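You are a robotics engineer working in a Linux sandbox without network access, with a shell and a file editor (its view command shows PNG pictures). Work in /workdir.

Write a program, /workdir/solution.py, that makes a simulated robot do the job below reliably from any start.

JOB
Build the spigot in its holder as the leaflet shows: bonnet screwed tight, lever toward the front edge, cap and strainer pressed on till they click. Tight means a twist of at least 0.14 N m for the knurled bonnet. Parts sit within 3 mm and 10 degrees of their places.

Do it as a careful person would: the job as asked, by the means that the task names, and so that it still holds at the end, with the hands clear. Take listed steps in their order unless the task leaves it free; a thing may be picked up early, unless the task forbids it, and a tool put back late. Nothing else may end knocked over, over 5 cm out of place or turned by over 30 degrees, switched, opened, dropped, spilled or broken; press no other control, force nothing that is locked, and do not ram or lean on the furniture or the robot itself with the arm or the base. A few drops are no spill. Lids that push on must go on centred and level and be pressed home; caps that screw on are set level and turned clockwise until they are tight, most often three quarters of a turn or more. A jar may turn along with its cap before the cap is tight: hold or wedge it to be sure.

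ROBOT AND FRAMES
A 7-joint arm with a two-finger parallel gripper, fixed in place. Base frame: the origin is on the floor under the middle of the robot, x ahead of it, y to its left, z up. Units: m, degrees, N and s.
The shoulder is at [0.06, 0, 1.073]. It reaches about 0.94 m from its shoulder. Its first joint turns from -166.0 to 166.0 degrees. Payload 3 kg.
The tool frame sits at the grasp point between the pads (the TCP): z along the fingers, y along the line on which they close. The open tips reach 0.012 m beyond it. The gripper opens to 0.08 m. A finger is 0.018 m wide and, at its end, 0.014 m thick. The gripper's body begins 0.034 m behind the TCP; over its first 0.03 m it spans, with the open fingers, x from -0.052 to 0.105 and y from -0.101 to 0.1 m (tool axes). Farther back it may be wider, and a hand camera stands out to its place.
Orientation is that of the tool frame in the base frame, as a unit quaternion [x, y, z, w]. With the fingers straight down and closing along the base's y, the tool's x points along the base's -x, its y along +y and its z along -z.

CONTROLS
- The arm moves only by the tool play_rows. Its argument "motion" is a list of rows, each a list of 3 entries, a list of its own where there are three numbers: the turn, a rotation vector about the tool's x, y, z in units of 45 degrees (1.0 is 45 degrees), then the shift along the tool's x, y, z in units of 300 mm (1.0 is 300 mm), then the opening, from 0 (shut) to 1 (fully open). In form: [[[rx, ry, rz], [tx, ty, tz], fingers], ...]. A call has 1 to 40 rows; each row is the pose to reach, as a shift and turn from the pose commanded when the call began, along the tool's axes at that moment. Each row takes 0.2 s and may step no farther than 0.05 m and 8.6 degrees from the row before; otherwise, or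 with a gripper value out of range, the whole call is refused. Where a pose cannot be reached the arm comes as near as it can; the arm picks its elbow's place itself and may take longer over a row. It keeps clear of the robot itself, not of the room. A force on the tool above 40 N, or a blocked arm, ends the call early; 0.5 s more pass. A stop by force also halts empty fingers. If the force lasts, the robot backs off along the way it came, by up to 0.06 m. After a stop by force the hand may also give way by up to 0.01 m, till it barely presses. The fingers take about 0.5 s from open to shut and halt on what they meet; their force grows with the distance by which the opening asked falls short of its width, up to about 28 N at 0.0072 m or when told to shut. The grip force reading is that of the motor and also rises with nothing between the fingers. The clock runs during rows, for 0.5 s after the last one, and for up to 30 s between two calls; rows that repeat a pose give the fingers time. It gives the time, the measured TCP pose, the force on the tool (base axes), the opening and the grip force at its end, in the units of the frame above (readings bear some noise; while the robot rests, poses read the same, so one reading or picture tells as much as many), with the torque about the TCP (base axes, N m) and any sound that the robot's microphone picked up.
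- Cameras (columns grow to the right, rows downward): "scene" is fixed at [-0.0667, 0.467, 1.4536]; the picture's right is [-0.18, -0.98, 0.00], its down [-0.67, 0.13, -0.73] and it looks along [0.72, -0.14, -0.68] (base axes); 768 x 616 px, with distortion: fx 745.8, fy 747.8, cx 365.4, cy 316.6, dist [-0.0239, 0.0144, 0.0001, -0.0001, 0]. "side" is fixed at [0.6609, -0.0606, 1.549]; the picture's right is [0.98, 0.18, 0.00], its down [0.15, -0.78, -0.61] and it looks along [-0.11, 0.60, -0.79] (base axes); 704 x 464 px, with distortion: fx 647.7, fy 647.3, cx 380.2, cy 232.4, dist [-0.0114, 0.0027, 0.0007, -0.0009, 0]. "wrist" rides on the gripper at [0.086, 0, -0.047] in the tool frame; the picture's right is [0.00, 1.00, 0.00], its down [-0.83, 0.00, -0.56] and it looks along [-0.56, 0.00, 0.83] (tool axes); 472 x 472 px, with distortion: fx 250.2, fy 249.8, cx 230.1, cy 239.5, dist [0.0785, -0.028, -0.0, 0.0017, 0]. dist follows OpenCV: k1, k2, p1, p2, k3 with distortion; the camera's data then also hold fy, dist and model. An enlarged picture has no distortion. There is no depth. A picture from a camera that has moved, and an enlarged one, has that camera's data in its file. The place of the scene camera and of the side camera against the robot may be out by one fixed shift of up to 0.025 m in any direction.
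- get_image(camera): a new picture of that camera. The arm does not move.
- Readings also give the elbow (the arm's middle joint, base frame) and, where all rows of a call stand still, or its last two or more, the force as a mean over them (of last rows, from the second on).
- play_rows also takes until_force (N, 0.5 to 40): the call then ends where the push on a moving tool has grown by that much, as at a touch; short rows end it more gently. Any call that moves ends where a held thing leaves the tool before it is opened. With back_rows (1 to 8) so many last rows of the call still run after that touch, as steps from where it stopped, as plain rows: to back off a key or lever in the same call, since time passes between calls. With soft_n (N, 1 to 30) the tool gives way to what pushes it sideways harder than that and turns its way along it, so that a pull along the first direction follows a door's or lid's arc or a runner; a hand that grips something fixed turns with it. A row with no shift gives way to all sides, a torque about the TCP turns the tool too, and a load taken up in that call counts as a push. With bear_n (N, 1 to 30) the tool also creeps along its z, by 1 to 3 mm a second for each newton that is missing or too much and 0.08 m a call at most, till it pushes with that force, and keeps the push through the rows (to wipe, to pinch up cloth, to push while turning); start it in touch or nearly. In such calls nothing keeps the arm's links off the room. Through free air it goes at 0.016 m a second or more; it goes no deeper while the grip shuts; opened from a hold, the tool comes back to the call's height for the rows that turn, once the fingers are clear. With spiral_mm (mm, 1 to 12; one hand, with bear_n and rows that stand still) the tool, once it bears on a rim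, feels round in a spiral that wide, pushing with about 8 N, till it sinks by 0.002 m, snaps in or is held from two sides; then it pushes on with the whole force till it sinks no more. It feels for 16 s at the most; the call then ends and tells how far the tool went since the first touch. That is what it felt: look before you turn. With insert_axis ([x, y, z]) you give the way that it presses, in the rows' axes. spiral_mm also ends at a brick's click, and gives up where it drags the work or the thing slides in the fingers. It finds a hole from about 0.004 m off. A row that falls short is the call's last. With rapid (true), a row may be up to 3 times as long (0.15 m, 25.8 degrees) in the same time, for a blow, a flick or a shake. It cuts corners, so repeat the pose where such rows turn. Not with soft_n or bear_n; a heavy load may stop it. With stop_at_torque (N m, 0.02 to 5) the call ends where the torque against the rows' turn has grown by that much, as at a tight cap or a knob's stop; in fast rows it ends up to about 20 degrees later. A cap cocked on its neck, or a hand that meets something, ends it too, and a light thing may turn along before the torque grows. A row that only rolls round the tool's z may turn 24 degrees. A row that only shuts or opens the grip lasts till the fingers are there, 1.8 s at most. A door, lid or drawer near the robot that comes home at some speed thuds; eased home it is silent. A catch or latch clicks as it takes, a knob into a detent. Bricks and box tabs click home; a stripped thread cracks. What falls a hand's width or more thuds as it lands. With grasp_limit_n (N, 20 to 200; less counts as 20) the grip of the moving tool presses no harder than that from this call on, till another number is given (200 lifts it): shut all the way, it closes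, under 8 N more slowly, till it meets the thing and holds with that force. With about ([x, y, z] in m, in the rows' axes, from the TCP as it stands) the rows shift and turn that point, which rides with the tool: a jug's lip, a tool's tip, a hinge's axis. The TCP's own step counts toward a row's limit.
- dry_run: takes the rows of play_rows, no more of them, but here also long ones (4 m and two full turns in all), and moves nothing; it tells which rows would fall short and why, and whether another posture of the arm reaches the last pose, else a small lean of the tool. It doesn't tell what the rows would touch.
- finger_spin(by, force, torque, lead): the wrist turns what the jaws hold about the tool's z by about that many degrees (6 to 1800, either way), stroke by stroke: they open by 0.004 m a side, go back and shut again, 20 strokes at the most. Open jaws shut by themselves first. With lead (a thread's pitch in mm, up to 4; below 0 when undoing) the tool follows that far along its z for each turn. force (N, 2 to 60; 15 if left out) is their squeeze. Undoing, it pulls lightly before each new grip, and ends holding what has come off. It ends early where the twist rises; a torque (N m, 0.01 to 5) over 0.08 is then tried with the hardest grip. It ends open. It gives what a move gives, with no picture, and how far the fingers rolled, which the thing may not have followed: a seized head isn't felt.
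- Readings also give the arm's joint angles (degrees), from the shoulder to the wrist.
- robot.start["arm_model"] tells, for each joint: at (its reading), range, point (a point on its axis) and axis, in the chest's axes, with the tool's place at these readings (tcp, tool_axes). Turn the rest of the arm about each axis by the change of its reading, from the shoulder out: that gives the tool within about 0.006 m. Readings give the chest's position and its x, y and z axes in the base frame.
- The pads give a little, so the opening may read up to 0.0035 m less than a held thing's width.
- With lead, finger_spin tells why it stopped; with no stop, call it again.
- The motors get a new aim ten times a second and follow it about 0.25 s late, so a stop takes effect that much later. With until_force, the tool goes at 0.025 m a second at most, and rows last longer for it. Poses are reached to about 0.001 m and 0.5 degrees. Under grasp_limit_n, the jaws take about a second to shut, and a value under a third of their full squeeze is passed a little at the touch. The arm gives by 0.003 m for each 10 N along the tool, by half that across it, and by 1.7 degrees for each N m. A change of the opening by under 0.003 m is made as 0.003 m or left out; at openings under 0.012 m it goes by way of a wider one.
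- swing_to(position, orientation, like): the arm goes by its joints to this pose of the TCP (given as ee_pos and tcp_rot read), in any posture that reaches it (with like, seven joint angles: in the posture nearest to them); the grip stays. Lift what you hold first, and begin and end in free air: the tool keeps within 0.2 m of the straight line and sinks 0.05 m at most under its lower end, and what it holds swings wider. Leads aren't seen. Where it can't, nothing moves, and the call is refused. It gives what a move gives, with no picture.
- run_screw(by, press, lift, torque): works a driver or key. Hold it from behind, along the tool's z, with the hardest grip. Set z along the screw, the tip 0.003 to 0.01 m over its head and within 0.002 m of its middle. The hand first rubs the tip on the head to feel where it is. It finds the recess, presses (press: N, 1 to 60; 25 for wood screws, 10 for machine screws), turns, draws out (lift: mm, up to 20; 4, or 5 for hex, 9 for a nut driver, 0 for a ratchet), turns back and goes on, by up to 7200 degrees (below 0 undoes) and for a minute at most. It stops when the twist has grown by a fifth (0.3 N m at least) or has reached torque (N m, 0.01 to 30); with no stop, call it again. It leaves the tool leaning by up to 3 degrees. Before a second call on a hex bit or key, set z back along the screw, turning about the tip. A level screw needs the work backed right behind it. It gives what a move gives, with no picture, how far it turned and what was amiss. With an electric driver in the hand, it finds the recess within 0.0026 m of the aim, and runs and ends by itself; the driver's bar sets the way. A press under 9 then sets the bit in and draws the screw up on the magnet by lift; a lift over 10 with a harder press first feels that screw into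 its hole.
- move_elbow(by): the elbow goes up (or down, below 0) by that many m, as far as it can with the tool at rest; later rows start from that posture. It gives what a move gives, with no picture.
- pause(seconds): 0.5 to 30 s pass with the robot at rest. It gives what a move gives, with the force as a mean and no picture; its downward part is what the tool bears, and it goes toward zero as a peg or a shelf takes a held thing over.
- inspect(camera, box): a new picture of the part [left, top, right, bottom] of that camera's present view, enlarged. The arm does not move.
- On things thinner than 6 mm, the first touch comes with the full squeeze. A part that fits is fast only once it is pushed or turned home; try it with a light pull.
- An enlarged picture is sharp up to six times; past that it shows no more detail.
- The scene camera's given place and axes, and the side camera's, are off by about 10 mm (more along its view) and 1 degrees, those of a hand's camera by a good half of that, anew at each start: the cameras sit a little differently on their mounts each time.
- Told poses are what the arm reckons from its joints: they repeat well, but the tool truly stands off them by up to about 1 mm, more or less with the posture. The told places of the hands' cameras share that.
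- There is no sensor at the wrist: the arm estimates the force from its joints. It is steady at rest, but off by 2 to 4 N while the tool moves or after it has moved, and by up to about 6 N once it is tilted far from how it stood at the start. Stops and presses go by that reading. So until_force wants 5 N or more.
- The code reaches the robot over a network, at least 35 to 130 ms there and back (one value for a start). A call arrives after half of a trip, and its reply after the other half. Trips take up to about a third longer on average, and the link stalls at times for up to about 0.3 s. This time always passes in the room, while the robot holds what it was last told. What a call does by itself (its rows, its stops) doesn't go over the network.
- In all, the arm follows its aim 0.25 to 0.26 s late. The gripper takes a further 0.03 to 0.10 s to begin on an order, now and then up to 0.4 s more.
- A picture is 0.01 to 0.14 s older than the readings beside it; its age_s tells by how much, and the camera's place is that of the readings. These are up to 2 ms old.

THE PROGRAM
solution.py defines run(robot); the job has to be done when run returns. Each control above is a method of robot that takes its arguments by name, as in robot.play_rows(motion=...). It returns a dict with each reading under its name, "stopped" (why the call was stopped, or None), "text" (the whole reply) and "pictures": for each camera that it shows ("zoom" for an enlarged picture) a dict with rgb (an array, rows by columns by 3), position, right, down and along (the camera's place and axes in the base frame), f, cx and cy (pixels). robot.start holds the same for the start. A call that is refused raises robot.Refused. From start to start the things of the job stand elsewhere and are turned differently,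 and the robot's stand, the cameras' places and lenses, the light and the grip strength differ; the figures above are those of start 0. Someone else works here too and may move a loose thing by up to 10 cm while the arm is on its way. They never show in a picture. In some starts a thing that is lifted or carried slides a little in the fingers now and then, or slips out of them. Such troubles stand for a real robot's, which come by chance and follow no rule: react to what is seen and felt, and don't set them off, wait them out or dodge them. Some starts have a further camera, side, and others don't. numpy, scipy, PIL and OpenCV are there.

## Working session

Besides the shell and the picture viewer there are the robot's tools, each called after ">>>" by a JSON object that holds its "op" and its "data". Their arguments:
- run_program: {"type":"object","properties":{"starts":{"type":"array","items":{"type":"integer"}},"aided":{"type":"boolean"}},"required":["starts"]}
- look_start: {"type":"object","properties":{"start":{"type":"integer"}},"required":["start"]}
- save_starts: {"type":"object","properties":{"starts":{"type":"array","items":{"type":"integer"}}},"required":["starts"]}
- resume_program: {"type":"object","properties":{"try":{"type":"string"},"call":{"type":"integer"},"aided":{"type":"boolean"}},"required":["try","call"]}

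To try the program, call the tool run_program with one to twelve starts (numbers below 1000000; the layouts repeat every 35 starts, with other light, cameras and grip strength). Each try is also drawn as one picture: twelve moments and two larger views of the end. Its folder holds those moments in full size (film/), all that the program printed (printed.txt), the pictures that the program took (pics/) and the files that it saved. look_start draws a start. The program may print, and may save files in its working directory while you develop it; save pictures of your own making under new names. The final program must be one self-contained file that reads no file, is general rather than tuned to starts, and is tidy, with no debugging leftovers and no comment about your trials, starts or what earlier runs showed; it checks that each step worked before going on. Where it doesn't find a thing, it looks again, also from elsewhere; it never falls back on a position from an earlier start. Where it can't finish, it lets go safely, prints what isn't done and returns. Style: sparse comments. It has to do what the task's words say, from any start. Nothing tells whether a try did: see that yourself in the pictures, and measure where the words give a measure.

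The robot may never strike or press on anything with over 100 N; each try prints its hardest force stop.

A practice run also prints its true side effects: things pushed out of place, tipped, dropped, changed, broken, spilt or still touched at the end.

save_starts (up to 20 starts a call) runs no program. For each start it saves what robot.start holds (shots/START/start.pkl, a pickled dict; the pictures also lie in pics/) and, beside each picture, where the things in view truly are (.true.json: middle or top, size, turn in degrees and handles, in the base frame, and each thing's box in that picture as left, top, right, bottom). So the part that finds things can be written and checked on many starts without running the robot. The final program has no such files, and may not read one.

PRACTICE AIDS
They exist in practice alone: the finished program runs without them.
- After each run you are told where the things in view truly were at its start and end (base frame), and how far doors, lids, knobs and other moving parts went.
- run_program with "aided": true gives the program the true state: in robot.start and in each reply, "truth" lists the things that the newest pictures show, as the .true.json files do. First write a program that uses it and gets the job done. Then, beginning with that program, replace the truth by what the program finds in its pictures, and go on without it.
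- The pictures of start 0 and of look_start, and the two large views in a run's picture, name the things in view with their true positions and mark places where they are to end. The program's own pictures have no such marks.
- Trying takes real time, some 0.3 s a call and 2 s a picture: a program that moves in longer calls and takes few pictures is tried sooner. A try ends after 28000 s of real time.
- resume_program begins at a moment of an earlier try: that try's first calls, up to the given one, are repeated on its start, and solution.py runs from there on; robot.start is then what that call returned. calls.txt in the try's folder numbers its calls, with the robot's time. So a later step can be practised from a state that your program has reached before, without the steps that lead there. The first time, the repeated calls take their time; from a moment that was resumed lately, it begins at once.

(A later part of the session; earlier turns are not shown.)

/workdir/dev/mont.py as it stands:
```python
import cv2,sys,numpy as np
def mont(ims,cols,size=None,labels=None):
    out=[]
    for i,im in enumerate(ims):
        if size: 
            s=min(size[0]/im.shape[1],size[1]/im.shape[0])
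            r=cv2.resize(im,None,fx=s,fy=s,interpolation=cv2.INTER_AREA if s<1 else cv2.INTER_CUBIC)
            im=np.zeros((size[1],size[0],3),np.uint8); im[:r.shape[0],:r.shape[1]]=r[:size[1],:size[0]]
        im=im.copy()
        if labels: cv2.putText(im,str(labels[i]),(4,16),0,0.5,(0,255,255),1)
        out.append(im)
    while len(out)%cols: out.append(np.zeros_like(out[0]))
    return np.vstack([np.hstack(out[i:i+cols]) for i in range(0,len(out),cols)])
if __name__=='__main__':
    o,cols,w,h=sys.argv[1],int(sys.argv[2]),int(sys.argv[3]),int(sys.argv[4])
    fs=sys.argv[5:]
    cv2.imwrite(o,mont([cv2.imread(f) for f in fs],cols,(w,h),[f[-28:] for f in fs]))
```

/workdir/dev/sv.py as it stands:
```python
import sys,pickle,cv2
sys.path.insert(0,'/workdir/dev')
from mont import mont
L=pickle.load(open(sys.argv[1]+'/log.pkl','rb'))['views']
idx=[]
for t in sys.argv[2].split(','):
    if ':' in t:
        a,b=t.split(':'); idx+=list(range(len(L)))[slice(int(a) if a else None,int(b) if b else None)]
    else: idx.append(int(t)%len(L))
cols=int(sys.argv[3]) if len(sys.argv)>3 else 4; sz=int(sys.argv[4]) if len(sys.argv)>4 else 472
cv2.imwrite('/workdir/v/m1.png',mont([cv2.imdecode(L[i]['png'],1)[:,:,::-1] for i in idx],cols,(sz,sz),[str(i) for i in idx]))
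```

>>> {"op": "resume_program", "data": {"try": "runs/016_start0", "call": 106, "aided": true}}

```text
start 0: the program ran to its end; ended at 159 s after 47 calls; force stops 0; side effects: none; picture: runs/017_start0/film.png
truly, at the start (base frame, m): spigot body middle [0.444, 0.559, 0.758], turned 1.0 degrees; valve liner middle [0.666, 0.426, 0.755], turned 46.0 degrees; valve core middle [0.471, 0.409, 0.773], turned 50.0 degrees; stem seal middle [0.716, 0.389, 0.755], turned -30.0 degrees; spigot lever middle [0.52, 0.323, 0.746], turned -6.0 degrees; shank gasket middle [0.688, 0.341, 0.762], turned -120.0 degrees; knurled bonnet middle [0.524, 0.61, 0.75], turned -38.0 degrees; stem cap middle [0.528, 0.395, 0.748], turned -14.0 degrees; mesh strainer middle [0.663, 0.289, 0.757], turned 136.0 degrees
truly, at the end (base frame, m): spigot body middle [0.595, 0.473, 0.792], turned -45.0 degrees; valve liner middle [0.595, 0.474, 0.795], turned 135.0 degrees; valve core middle [0.595, 0.474, 0.811], turned 135.0 degrees; stem seal middle [0.596, 0.474, 0.812], turned -45.0 degrees; spigot lever middle [0.52, 0.323, 0.746], turned -6.0 degrees; shank gasket middle [0.688, 0.341, 0.762], turned -120.0 degrees; knurled bonnet middle [0.524, 0.61, 0.75], turned -38.0 degrees; stem cap middle [0.528, 0.395, 0.748], turned -14.0 degrees; mesh strainer middle [0.663, 0.29, 0.757], turned 147.0 degrees; parts rest middle [0.688, 0.34, 0.748], turned -30.0 degrees; spigot leaflet middle [0.768, 0.691, 0.873], turned -31.0 degrees; gift bottle middle [0.37, 0.691, 0.812], turned -45.0 degrees; gift bottle middle [0.43, 0.751, 0.812], turned -20.0 degrees; gift bottle middle [0.31, 0.631, 0.812], turned -70.0 degrees
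00 [0.28 0.84 18.56 | 0.21 0.16 -0.08] [-0.9, -2.3, 6.1] [0.22, -0.08, 0.07] None []
  50 p7 probe 12.00 [0.16 0.98 17.06 | 0.20 0.04 -0.08] [-0.8, -2.1, 8.4] [0.24, -0.01, 0.07] None []
  51 p7 probe 10.00 [-0.26 -0.48 10.25 | -0.04 -0.04 -0.08] [1.3, -1.7, 0.7] [0.15, 0.18, 0.04] None []
  52 p7 probe 8.00 [-0.26 -0.47 8.05 | 0.08 0.06 -0.08] [0.8, -1.8, 0.8] [0.13, 0.02, 0.09] None []
  53 p7 probe 6.00 [-0.40 -0.61 6.65 | 0.08 0.06 -0.08] [1.1, -1.9, 2.1] [0.17, 0.08, 0.14] None []
  54 p7 probe 4.00 [-0.54 -0.19 6.55 | 0.08 0.06 -0.08] [1.0, -2.1, 4.3] [0.13, 0.09, 0.12] None []
  55 p7 probe 2.00 [-0.44 0.60 5.64 | 0.18 -0.07 -0.08] [0.5, -2.0, 5.8] [0.11, 0.01, 0.06] None []
  57 p7 probe 0.00 [-0.02 0.74 5.25 | 0.20 0.04 -0.01] [-0.2, -2.6, 8.1] [0.14, 0.01, 0.05] None []
  57 p8 in hand [0.13 -0.13 6.37 | z 0.078 0.023 -0.997 yaw -59.9] 0.67 change (tool axes) [0.88, -0.05, -0.68] [-0.12, -3.7, -0.09] open 24.80
  59 p8 released [0.6, -2.3, 0.5] []
  60 p9 seal in holder [0.47 1.68 77.77 | 3.54 2.33 0.80] 0.17
  60 p9    truth stem seal [0.595, 0.474, 0.823] -45.00 5 [0.819, 0.827]
  60 p9 STATE seal time 141.40
  68 p9 press 9 [0.79, 0.56, 12.83] [-0.9, -4.5, 9.3] None [] [('valve liner', [0.595, 0.474, 0.795], 1), ('stem seal', [0.596, 0.475, 0.823], 1)]
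  70 p9 press 6 [0.69, 0.56, 11.23] [0.7, -4.2, 11.1] None [] [('valve liner', [0.595, 0.474, 0.795], 1), ('stem seal', [0.596, 0.475, 0.821], 1)]
  71 p9 press 3 [0.99, 0.86, 8.63] [0.9, -4.8, 11.7] None [] [('valve liner', [0.595, 0.474, 0.795], 1), ('stem seal', [0.596, 0.475, 0.819], 1)]
  73 p9 press 0 [1.29, 1.16, 6.33] [-0.9, -5.3, 13.7] None [] [('valve liner', [0.595, 0.474, 0.795], 1), ('stem seal', [0.596, 0.475, 0.817], 1)]
  75 p9 press -3 [1.09, 0.66, 3.13] [0.4, -3.6, 12.2] None [] [('valve liner', [0.595, 0.474, 0.795], 1), ('stem seal', [0.596, 0.475, 0.813], 1)]
  78 p9 press -6 [1.19, 0.96, 2.63] [-2.5, -6.6, 16.8] None [] [('valve liner', [0.595, 0.474, 0.795], 1), ('stem seal', [0.597, 0.475, 0.813], 1)]
  81 p9 press -9 [1.19, 0.86, 2.53] [-3.0, -5.8, 21.7] None [] [('valve liner', [0.595, 0.474, 0.795], 1), ('stem seal', [0.597, 0.475, 0.812], 1)]
  85 p9 press -12 [1.29, 0.96, 2.43] [-4.9, -7.4, 26.7] None [] [('valve liner', [0.596, 0.474, 0.795], 1), ('stem seal', [0.597, 0.475, 0.812], 1)]
  88 p9 press -15 [1.39, 0.96, 2.33] [-7.2, -9.4, 31.9] None [] [('valve liner', [0.596, 0.474, 0.795], 1), ('stem seal', [0.597, 0.475, 0.812], 1)]
  92 p10 STATE seal2 time 158.60
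```

```bash
cd /workdir; R=$(ls -d runs/* | tail -1); cat $R/printed.txt | cut -c1-190 | head -27;  python3 dev/sv.py $R 1: 5 380; tail -2 $R/calls.txt
```

```text
  32 p1 go True G [0.00 -0.00 7.00 | z -0.000 0.000 -1.000 yaw -60.0]
  33 p2 seal lies [715.65 388.49 754.79 | z -0.002 0.012 1.000 yaw -30.0] 0.80 vs truth [-0.05 -0.62 -0.21 | -0.55 -0.42 0.00]
  34 p2 down None [1.0, -2.3, -0.1]
  35 p3 second look [0.15 -0.26 0.54 | 0.67 0.25 0.00] 0.69 tool off [-0.01 -0.06 -0.22 | -0.16 -0.42 -0.16]
  36 p3 grip 24.80 28.40 [0.9, -2.3, -0.1] expected [0.36 0.05 6.68 | z 0.005 0.005 -1.000 yaw -59.8]
  36 p4 in hand [-0.43 -0.11 6.81 | z 0.008 0.025 -1.000 yaw -59.8] 0.64 change (tool axes) [-0.79, -0.16, 0.13] [1.13, -0.15, 0.0] open 24.80
  38 p5 in hand [-0.68 -0.09 7.00 | z 0.012 0.024 -1.000 yaw -59.8] 0.67 change (tool axes) [-0.26, 0.02, 0.18] [-0.03, -0.27, -0.01] open 24.80
  42 p5 go True
  43 p6 in hand [-0.76 -0.07 7.05 | z 0.013 0.025 -1.000 yaw -59.8] 0.68 change (tool axes) [-0.07, 0.01, 0.05] [0.03, -0.06, -0.0] open 24.80
  43 p7 base [-0.05 0.01 -0.01 | -0.00 0.00 0.00] 0.64
  44 p7 before [0.64 -0.27 33.18 | 0.10 0.17 -0.08] [-0.8, -0.7, 0.2]
  44 p7 STATE above2 time 127.60
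  45 p7 probe 30.00 [0.51 -0.28 29.77 | 0.10 0.17 -0.08] [-0.5, -0.5, 0.2] [-0.03, -0.17, 0.15] None []
  46 p7 probe 24.00 [0.44 -0.20 24.07 | 0.23 0.27 -0.08] [-1.1, -1.2, -0.3] [-0.01, -0.21, 0.08] None []
  47 p7 probe 18.00 [0.61 -0.24 18.66 | 0.10 0.17 -0.08] [-0.5, -1.0, 0.1] [0.05, -0.03, 0.14] None []
  48 p7 probe 14.00 [0.28 0.84 18.56 | 0.21 0.16 -0.08] [-0.9, -2.3, 6.1] [0.22, -0.08, 0.07] None []
  50 p7 probe 12.00 [0.16 0.98 17.06 | 0.20 0.04 -0.08] [-0.8, -2.1, 8.4] [0.24, -0.01, 0.07] None []
  51 p7 probe 10.00 [-0.26 -0.48 10.25 | -0.04 -0.04 -0.08] [1.3, -1.7, 0.7] [0.15, 0.18, 0.04] None []
  52 p7 probe 8.00 [-0.26 -0.47 8.05 | 0.08 0.06 -0.08] [0.8, -1.8, 0.8] [0.13, 0.02, 0.09] None []
  53 p7 probe 6.00 [-0.40 -0.61 6.65 | 0.08 0.06 -0.08] [1.1, -1.9, 2.1] [0.17, 0.08, 0.14] None []
  54 p7 probe 4.00 [-0.54 -0.19 6.55 | 0.08 0.06 -0.08] [1.0, -2.1, 4.3] [0.13, 0.09, 0.12] None []
  55 p7 probe 2.00 [-0.44 0.60 5.64 | 0.18 -0.07 -0.08] [0.5, -2.0, 5.8] [0.11, 0.01, 0.06] None []
  57 p7 probe 0.00 [-0.02 0.74 5.25 | 0.20 0.04 -0.01] [-0.2, -2.6, 8.1] [0.14, 0.01, 0.05] None []
  57 p8 in hand [0.13 -0.13 6.37 | z 0.078 0.023 -0.997 yaw -59.9] 0.67 change (tool axes) [0.88, -0.05, -0.68] [-0.12, -3.7, -0.09] open 24.80
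  59 p8 released [0.6, -2.3, 0.5] []
  60 p9 seal in holder [0.47 1.68 77.77 | 3.54 2.33 0.80] 0.17
  60 p9    truth stem seal [0.595, 0.474, 0.823] -45.00 5 [0.819, 0.827]
152 158.6 s play_rows
153 158.7 s inspect
```

View /workdir/v/m1.png

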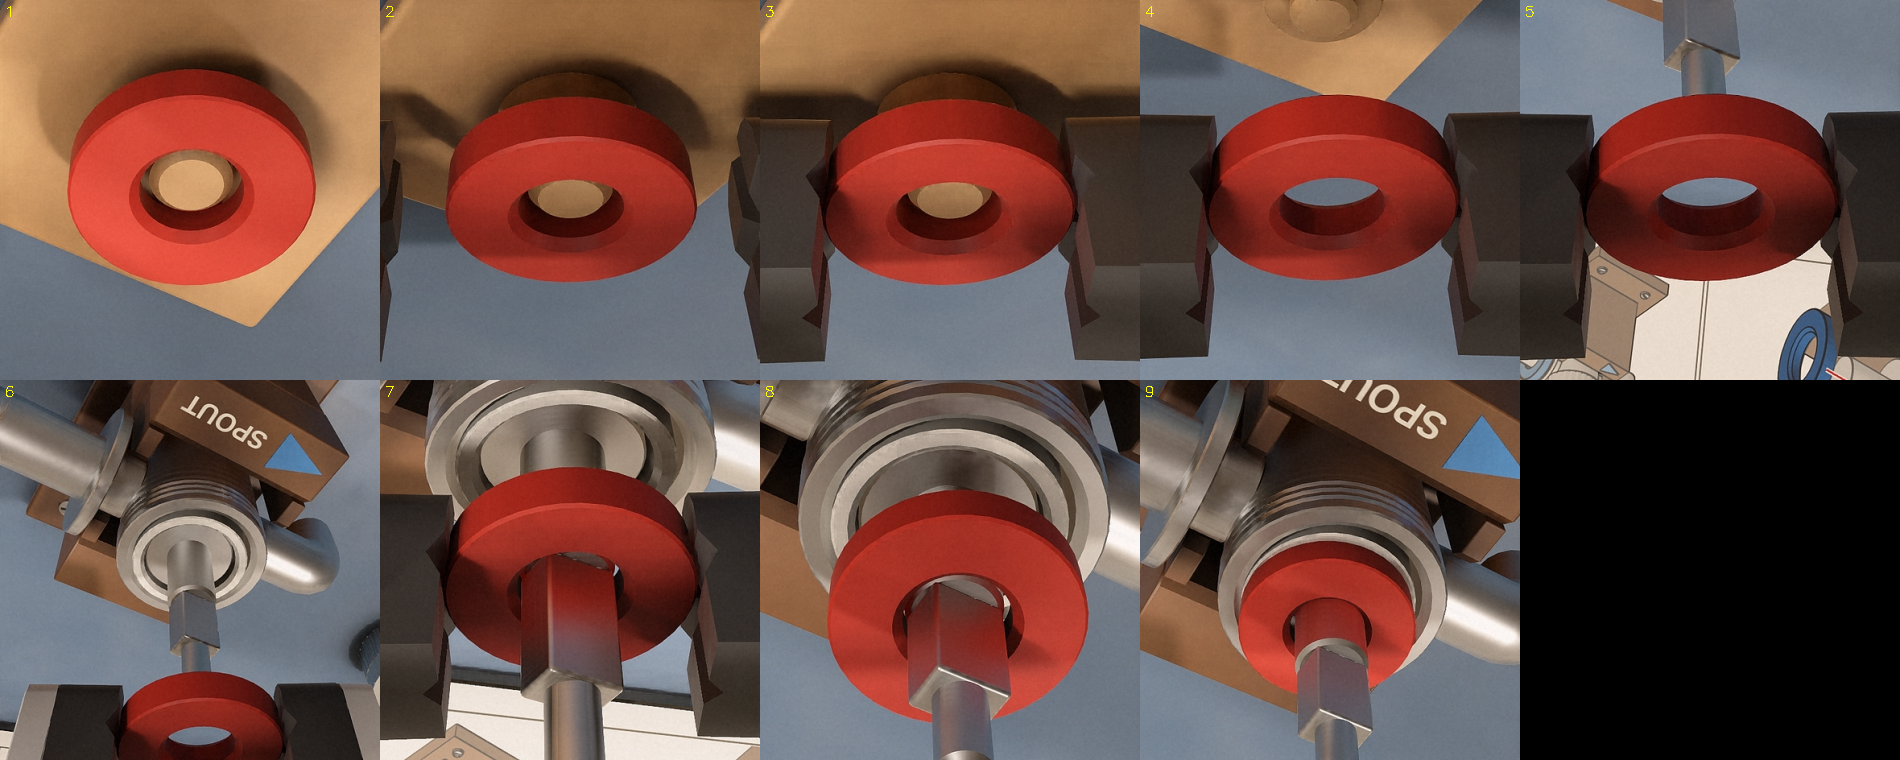

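```bash
cd /workdir && ls && wc -l src/*.py dev/*.py && cat dev/build.sh && cat src/a_geom.py src/b_shape.py src/c_parts.py
```

```text
dev
pics
runs
shots
solution.py
src
start0
v
   69 src/a_geom.py
  113 src/b_shape.py
  167 src/c_parts.py
  186 src/d_vision.py
  146 src/e_arm.py
   62 src/f_find.py
   46 src/g_room.py
   76 src/h_job.py
  103 src/i_plan.py
   30 dev/ba0.py
   38 dev/devlib.py
   69 dev/dims.py
   13 dev/fit0.py
   18 dev/fit1.py
   46 dev/fitdims.py
   31 dev/hook.py
   14 dev/lib.py
   17 dev/mont.py
   18 dev/r1.py
   17 dev/run_collect.py
  128 dev/run_phys.py
    7 dev/show.py
   11 dev/sv.py
   21 dev/t1.py
   47 dev/t2.py
   18 dev/t3.py
   24 dev/t4.py
   13 dev/t5.py
   11 dev/t6.py
   19 dev/t7.py
   12 dev/t8.py
    8 dev/tab.py
   17 dev/truth.py
 1615 total
#!/bin/sh
cd /workdir
cat src/*.py dev/hook.py "$@" > solution.py && python3 -c "import ast;ast.parse(open('solution.py').read())" && wc -l solution.py
"""Builds the crock spigot in its holder. Lengths are in mm and angles in degrees; poses are 4x4 matrices."""
from typing import NamedTuple

import cv2
import numpy as np
from scipy.optimize import least_squares
from scipy.spatial import cKDTree
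from scipy.spatial.transform import Rotation

TABLE = 740.0
X, Y, Z = np.eye(3)


# ---------------------------------------------------------------- poses

def shift(x=0.0, y=0.0, z=0.0):
    T = np.eye(4)
    T[:3, 3] = x, y, z
    return T


def turn(axis, angle=1.0):
    T = np.eye(4)
    T[:3, :3] = cv2.Rodrigues(np.radians(np.asarray(axis, float) * angle))[0]
    return T


def frame(axes, origin):
    T = shift(*origin)
    T[:3, :3] = axes
    return T


def inv(T):
    return frame(T[:3, :3].T, -T[:3, :3].T @ T[:3, 3])


def apply(T, points):
    return np.asarray(points, float) @ T[:3, :3].T + T[:3, 3]


def unit(v):
    return v / np.maximum(np.linalg.norm(v, axis=-1, keepdims=True), 1e-9)


def rotvec(T):
    return Rotation.from_matrix(T[:3, :3]).as_rotvec(degrees=True)


def heading(v):
    return np.degrees(np.arctan2(v[1], v[0]))


def wrap(angle, period=360.0):
    return (angle + period / 2) % period - period / 2


def between(a, b):
    return np.degrees(np.arccos(np.clip(unit(a) @ unit(b), -1, 1)))


def nudge(T, step, about):
    """T shifted by step[:3] and turned by step[3:] about a point, in the outer frame."""
    return shift(*(about + step[:3])) @ turn(step[3:]) @ shift(*-about) @ T


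def grid(extent, step):
    axes = [np.arange(-int(e / step), int(e / step) + 1) * step for e in extent]
    return np.stack(np.meshgrid(*axes), -1).reshape(-1, 3).astype(float)

# ---------------------------------------------------------------- shapes

class Shape:
    """Convex solids, for hiding and clearance, and the edges that show in a picture."""

    def __init__(self, spacing=1.5):
        self.spacing = spacing
        self.solids, self.barrels = [], []
        self.points, self.tangents, self.corners = np.zeros((3, 0, 3))

    def _solid(self, outline, span, T):
        a = np.array(outline, float)
        d = np.roll(a, -1, 0) - a
        n = unit(np.c_[d[:, 1], -d[:, 0]])
        n *= np.sign(np.sum(n * (a - a.mean(0))))
        keep = np.ones(len(a), bool) if span else (a[:, 0] > 0) | (d[:, 0] != 0)
        self.solids.append((inv(T), n[keep], np.sum(n * a, 1)[keep], span))
        if span:
            corners = [(x, y, z) for x, y in a for z in span]
        else:
            corners = [(r * np.cos(k * np.pi / 6), r * np.sin(k * np.pi / 6), z) for r, z in a for k in range(12)]
        self.corners = np.vstack([self.corners, apply(T, corners)])

    def lathe(self, outline, T=np.eye(4)):
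        self._solid(outline, None, T)

    def tube(self, inner, outer, z0, z1, T=np.eye(4), outlined=True):
        self.lathe([(inner, z0), (outer, z0), (outer, z1), (inner, z1)], T)
        if outlined:
            self.barrels.append((T, outer, z0, z1))

    def prism(self, outline, z0, z1, T=np.eye(4)):
        self._solid(outline, (z0, z1), T)

    def box(self, x, y, z, T=np.eye(4)):
        self.prism([(x[0], y[0]), (x[1], y[0]), (x[1], y[1]), (x[0], y[1])], *sorted(z), T)

    def _edge(self, points, tangents, T):
        self.points = np.vstack([self.points, apply(T, points)])
        self.tangents = np.vstack([self.tangents, unit(tangents) @ T[:3, :3].T])

    def circle(self, r, z, T=np.eye(4), arc=(0, 360)):
        n = max(4, int(np.radians(arc[1] - arc[0]) * max(round(r), 4) / self.spacing))
        a = np.radians(arc[0] + (arc[1] - arc[0]) * (np.arange(n) + 0.5) / n)
        self._edge(np.c_[r * np.cos(a), r * np.sin(a), np.full(n, z)], np.c_[-np.sin(a), np.cos(a), 0 * a], T)

    def line(self, *corners, T=np.eye(4)):
        for a, b in zip(np.array(corners[:-1], float), np.array(corners[1:], float)):
            n = max(3, int(np.linalg.norm(b - a) / self.spacing))
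            self._edge(a + np.outer((np.arange(n) + 0.5) / n, b - a), np.tile(b - a, (n, 1)), T)

    def port(self, wall, r, z, angle):
        """The edge of a cross hole of radius r in a round wall."""
        a = (np.arange(14) + 0.5) * 2 * np.pi / 14
        y, x = r * np.cos(a), np.sqrt(wall ** 2 - (r * np.cos(a)) ** 2)
        self._edge(np.c_[x, y, z + r * np.sin(a)], np.c_[y * np.sin(a) / x, -np.sin(a), np.cos(a)], turn(Z, angle))

    def finished(self, middle=(0, 0, 0)):
        self.middle = np.array(middle, float)
        self.radius = np.linalg.norm(self.corners - self.middle, axis=1).max()
        return self

    def distance(self, points):
        """Distance from the solids, negative inside; near corners it is a little short."""
        best = np.full(len(points), np.inf)
        for T, n, c, span in self.solids:
            p = apply(T, points)
            if span:
                d = np.maximum((n @ p[:, :2].T - c[:, None]).max(0), np.maximum(span[0] - p[:, 2], p[:, 2] - span[1]))
            else:
                d = (n @ np.array([np.hypot(p[:, 0], p[:, 1]), p[:, 2]]) - c[:, None]).max(0)
            best = np.minimum(best, d)
        return best

    def skin(self, step):
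        """Points on the surface, about step apart."""
        lo, hi = self.corners.min(0), self.corners.max(0)
        points = (lo + hi) / 2 + grid((hi - lo) / 2 + step, step)
        points = points[abs(self.distance(points)) < 0.55 * step]
        for _ in range(3):
            slope = np.transpose([self.distance(points + e) - self.distance(points - e) for e in 0.01 * np.eye(3)])
            points = points - unit(slope) * self.distance(points)[:, None]
        return np.vstack([points, self.corners])

    def edges(self, eye):
        """Edge points and tangents, with the outlines of round walls as seen from eye."""
        points, tangents = [self.points], [self.tangents]
        for T, r, z0, z1 in self.barrels:
            e = apply(inv(T), eye)
            if np.hypot(e[0], e[1]) > 1.5 * r:
                n = max(3, int((z1 - z0) / self.spacing))
                z = z0 + (z1 - z0) * (np.arange(n) + 0.5) / n
                for side in (-1, 1):
                    a = np.arctan2(e[1], e[0]) + side * np.arccos(r / np.hypot(e[0], e[1]))
                    points.append(apply(T, np.c_[np.full(n, r * np.cos(a)), np.full(n, r * np.sin(a)), z]))
                    tangents.append(np.tile(T[:3, 2], (n, 1)))
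        return np.vstack(points), np.vstack(tangents)


RAY = np.r_[0.5, 1, 1.6, np.arange(2.5, 30, 1.5), np.arange(30, 80, 3)]


def hidden(points, eye, things):
    """Which points lie behind one of things, a list of (shape, pose, margin)."""
    rays = points[:, None] + unit(eye - points)[:, None] * RAY[:, None]
    out = np.zeros(len(points), bool)
    for shape, T, margin in things:
        left = np.flatnonzero(~out)
        d = shape.distance(apply(inv(T), rays[left].reshape(-1, 3))).reshape(len(left), len(RAY))
        out[left] = (d < margin).any(1)
    return out


# ---------------------------------------------------------------- the things of the job
# The holder's x runs from spout to shank and its y away from the front edge. Round parts lie along their z.

ALONG_X = turn(Y, 90)
FLOOR = 34.1
SHANK = shift(z=17.55) @ ALONG_X
ARROW = [(-19.2, -27, 56.3), (-6.05, -32.1, 56.3), (-6.05, -21.9, 56.3)]


def holder_shape():
    s = Shape(3.0)
    w, l, top = 21.8, 33.83, 55.85
    s.box((-32, 32), (-56, 56), (0, 8))
    s.box((-w, w), (-l, l), (8, FLOOR))
    for j in (-1, 1):
        s.prism([(-FLOOR, j * l), (-top, j * l), (-top, j * 19.6), (2 - top, j * 17.6), (-FLOOR, j * 17.6)], -w, w, ALONG_X)
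        s.line((-w, j * 19.6, top), (-w, j * l, top), (w, j * l, top), (w, j * 19.6, top), (-w, j * 19.6, top))
        s.line((-17.8, j * 17.6, top - 2), (17.8, j * 17.6, top - 2))
        s.line((-17.8, j * 17.6, FLOOR), (17.8, j * 17.6, FLOOR))
        s.line((-w, j * l, 8), (w, j * l, 8))
        s.line((j * w, -l, 8), (j * w, l, 8))
        s.line((j * w, -8.75, FLOOR), (j * w, 8.75, FLOOR))
        for i in (-1, 1):
            s.box((i * 17.8, i * w), (j * 8.75, j * 17.6), (FLOOR, top - 0.5))
            s.line((i * w, j * l, 8), (i * w, j * l, top))
            for x in (17.8, w):
                s.line((i * x, j * 8.75, FLOOR), (i * x, j * 8.75, top - 3))
            s.circle(3.16, 8.75, shift(i * 20.05, j * 45.05))
    s.line(*ARROW, ARROW[0])
    return s.finished((0, 0, 36))


def body_shape():
    s = Shape()
    s.tube(13.4, 17.05, 0.7, 35)
    s.tube(0, 16, 0, 2.5, outlined=False)
    s.tube(14.7, 16.7, 30, 35.55, outlined=False)
    s.tube(0, 8, 15, 24, SHANK, outlined=False)
    s.tube(0, 15.8, 24.1, 27.05, SHANK)
    s.tube(0, 8.02, 27.05, 60.6, SHANK)
    s.tube(0, 6.5, 60, 62.1, SHANK, outlined=False)
    s.tube(0, 7.5, -40, -16, SHANK)
    s.tube(0, 7.5, 3, 22, shift(x=-43), outlined=False)
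    for r, z in (16.75, 35.55), (14.67, 35.55), (13.4, 34.2), (17.05, 0.7):
        s.circle(r, z)
    for r, x in (15.8, 24.1), (15.8, 27.05), (8.02, 60.65), (6.53, 62.1):
        s.circle(r, x, SHANK)
    return s.finished((0, 0, 25))


def liner_shape():
    s = Shape()
    s.tube(10.35, 13.02, 0.8, 29.5)
    for r, z in (13.02, 29.9), (11.2, 29.95), (10.35, 29.2), (13.02, 0.8):
        s.circle(r, z)
    for angle in (0, 90, 180, 270):
        s.port(13.02, 3.42, 15, angle)
    return s.finished((0, 0, 18))


def core_shape():
    s = Shape(1.0)
    s.tube(0, 10.02, 1, 29.9)
    s.tube(0, 5, 29.9, 44.35)
    s.box((-3.9, 3.9), (-2.8, 2.8), (44, 56.9))
    s.tube(0, 2.62, 56.9, 65.25)
    s.tube(0, 1.8, 65, 66.05, outlined=False)
    for r, z in (10.02, 1), (9.7, 29.9), (5, 29.9), (5, 44.35), (2.62, 65.25), (1.8, 66.05):
        s.circle(r, z)
    for k in (-1, 1):
        a, b = 3.9 * k, 2.8 * k
        s.line((a, -b, 46), (a, -b, 56.9), (a, b, 56.9))
        s.line((a, b, 46), (a, b, 56.9), (-a, b, 56.9))
        s.port(10.02, 3.9, 14.9, 90 * k)
    return s.finished((0, 0, 35))


def ring_shape(inner, outer, half, lead):
    s = Shape()
    s.lathe([(inner, lead - half), (inner + lead, -half), (outer, -half), (outer, half), (inner + lead, half), (inner, half - lead)])
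    s.barrels.append((np.eye(4), outer, -half, half))
    for k in (-1, 1):
        for r, z in (outer, half), (inner + lead, half), (inner, half - lead):
            s.circle(r, k * z)
    return s.finished((0, 0, 0))


def bonnet_shape():
    s = Shape()
    s.tube(5.53, 20.75, 12, 20.05)
    s.tube(17.5, 21, 0.2, 12)
    for r, z in (20.72, 20.05), (5.53, 20.05), (21, 0.3):
        s.circle(r, z)
    return s.finished((0, 0, 15))


def lever_shape():
    s = Shape()
    s.box((-6, 6), (-51, -4), (0, 12))
    for k in (-1, 1):
        s.box((k * 4.5, k * 9.9), (-5, 5), (0, 12))
        s.prism([(-9.9, k * 3.4), (9.9, k * 3.4), (9.3, k * 6), (5.5, k * 9.8), (-5.5, k * 9.8), (-9.3, k * 6)], 0, 12)
    for z in (0.1, 12):
        for k in (-1, 1):
            s.line((k * 5.98, -48, z), (k * 5.98, -9.93, z), (k * 9.32, -6.6, z))
            s.line((k * 9.94, -4, z), (k * 9.94, 3, z))
            s.line((k * 3.4, -51.7, z), (k * 5.6, -49.6, z))
            s.line((k * 6, 8.9, z), (k * 9, 5.9, z))
        s.line((-2.5, -52.05, z), (2.5, -52.05, z))
        s.line((-3, 9.85, z), (3, 9.85, z))
    s.line((-4.47, -3.38, 12), (4.47, -3.38, 12), (4.47, 3.38, 12), (-4.47, 3.38, 12), (-4.47, -3.38, 12))
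    return s.finished((0, -12, 9))


def cap_shape():
    s = Shape(1.0)
    s.tube(0, 8.52, 0.05, 12.4)
    s.lathe([(0, 12.4), (8.5, 12.4), (6, 14.9), (0, 14.9)])
    for r, z in (8.52, 0.05), (8.52, 12.4), (6, 14.9):
        s.circle(r, z)
    return s.finished((0, 0, 9))


def strainer_shape():
    s = Shape()
    s.tube(8.35, 11.48, 0.05, 16)
    s.tube(0, 10.52, 16, 37)
    s.lathe([(0, 37), (10.5, 37), (7.5, 40), (0, 40)])
    for r, z in (11.45, 0), (9.67, 0), (8.35, 1.3), (11.45, 16), (7.55, 40):
        s.circle(r, z)
    return s.finished((0, 0, 14))


def rest_shape():
    s = Shape(4.0)
    s.box((-24, 24), (-80, 80), (0, 5))
    s.line((-24, -80, 5), (24, -80, 5), (24, 80, 5), (-24, 80, 5), (-24, -80, 5))
    s.tube(0, 8, 5, 13, shift(y=56), outlined=False)
    s.box((-7, 7), (-16, 16), (5, 12))
    s.box((-13, 13), (-70, -44), (5, 9))
    return s.finished((0, 0, 5))


def finger_shape(opening):
    s = Shape()
    for k in (-1, 1):
        y = opening / 2
        s.box((-9, 9), (k * y, k * (y + 14)), (-6, 12))
        s.prism([(6, k * (y + 7)), (6, k * (y + 15)), (40, k * (y + 27)), (40, k * (y + 12))], -10.5, 10.5, ALONG_X)
    return s.finished((0, 0, 0))


def hand_shape():
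    s = Shape()
    side = [(18, -34), (27, -90), (32, -100), (32, -125)]
    s.prism(side + [(-x, z) for x, z in side[::-1]], -102, 102, turn(X, 90))
    s.box((-53, -20), (-22, 22), (-86, -42))
    s.box((76, 114), (-19, 19), (-83, -44))
    s.prism([(20, -82), (80, -58), (85, -80), (25, -104)], -10, 10, turn(X, 90))
    s.tube(0, 50, -290, -105, outlined=False)
    return s.finished((0, 0, -60))


SHAPES = dict(holder=holder_shape(), rest=rest_shape(), body=body_shape(), liner=liner_shape(), core=core_shape(),
              seal=ring_shape(5.46, 12.87, 2.35, 1.0), bonnet=bonnet_shape(), lever=lever_shape(), cap=cap_shape(),
              gasket=ring_shape(8.4, 15.88, 3.05, 1.22), strainer=strainer_shape())
```

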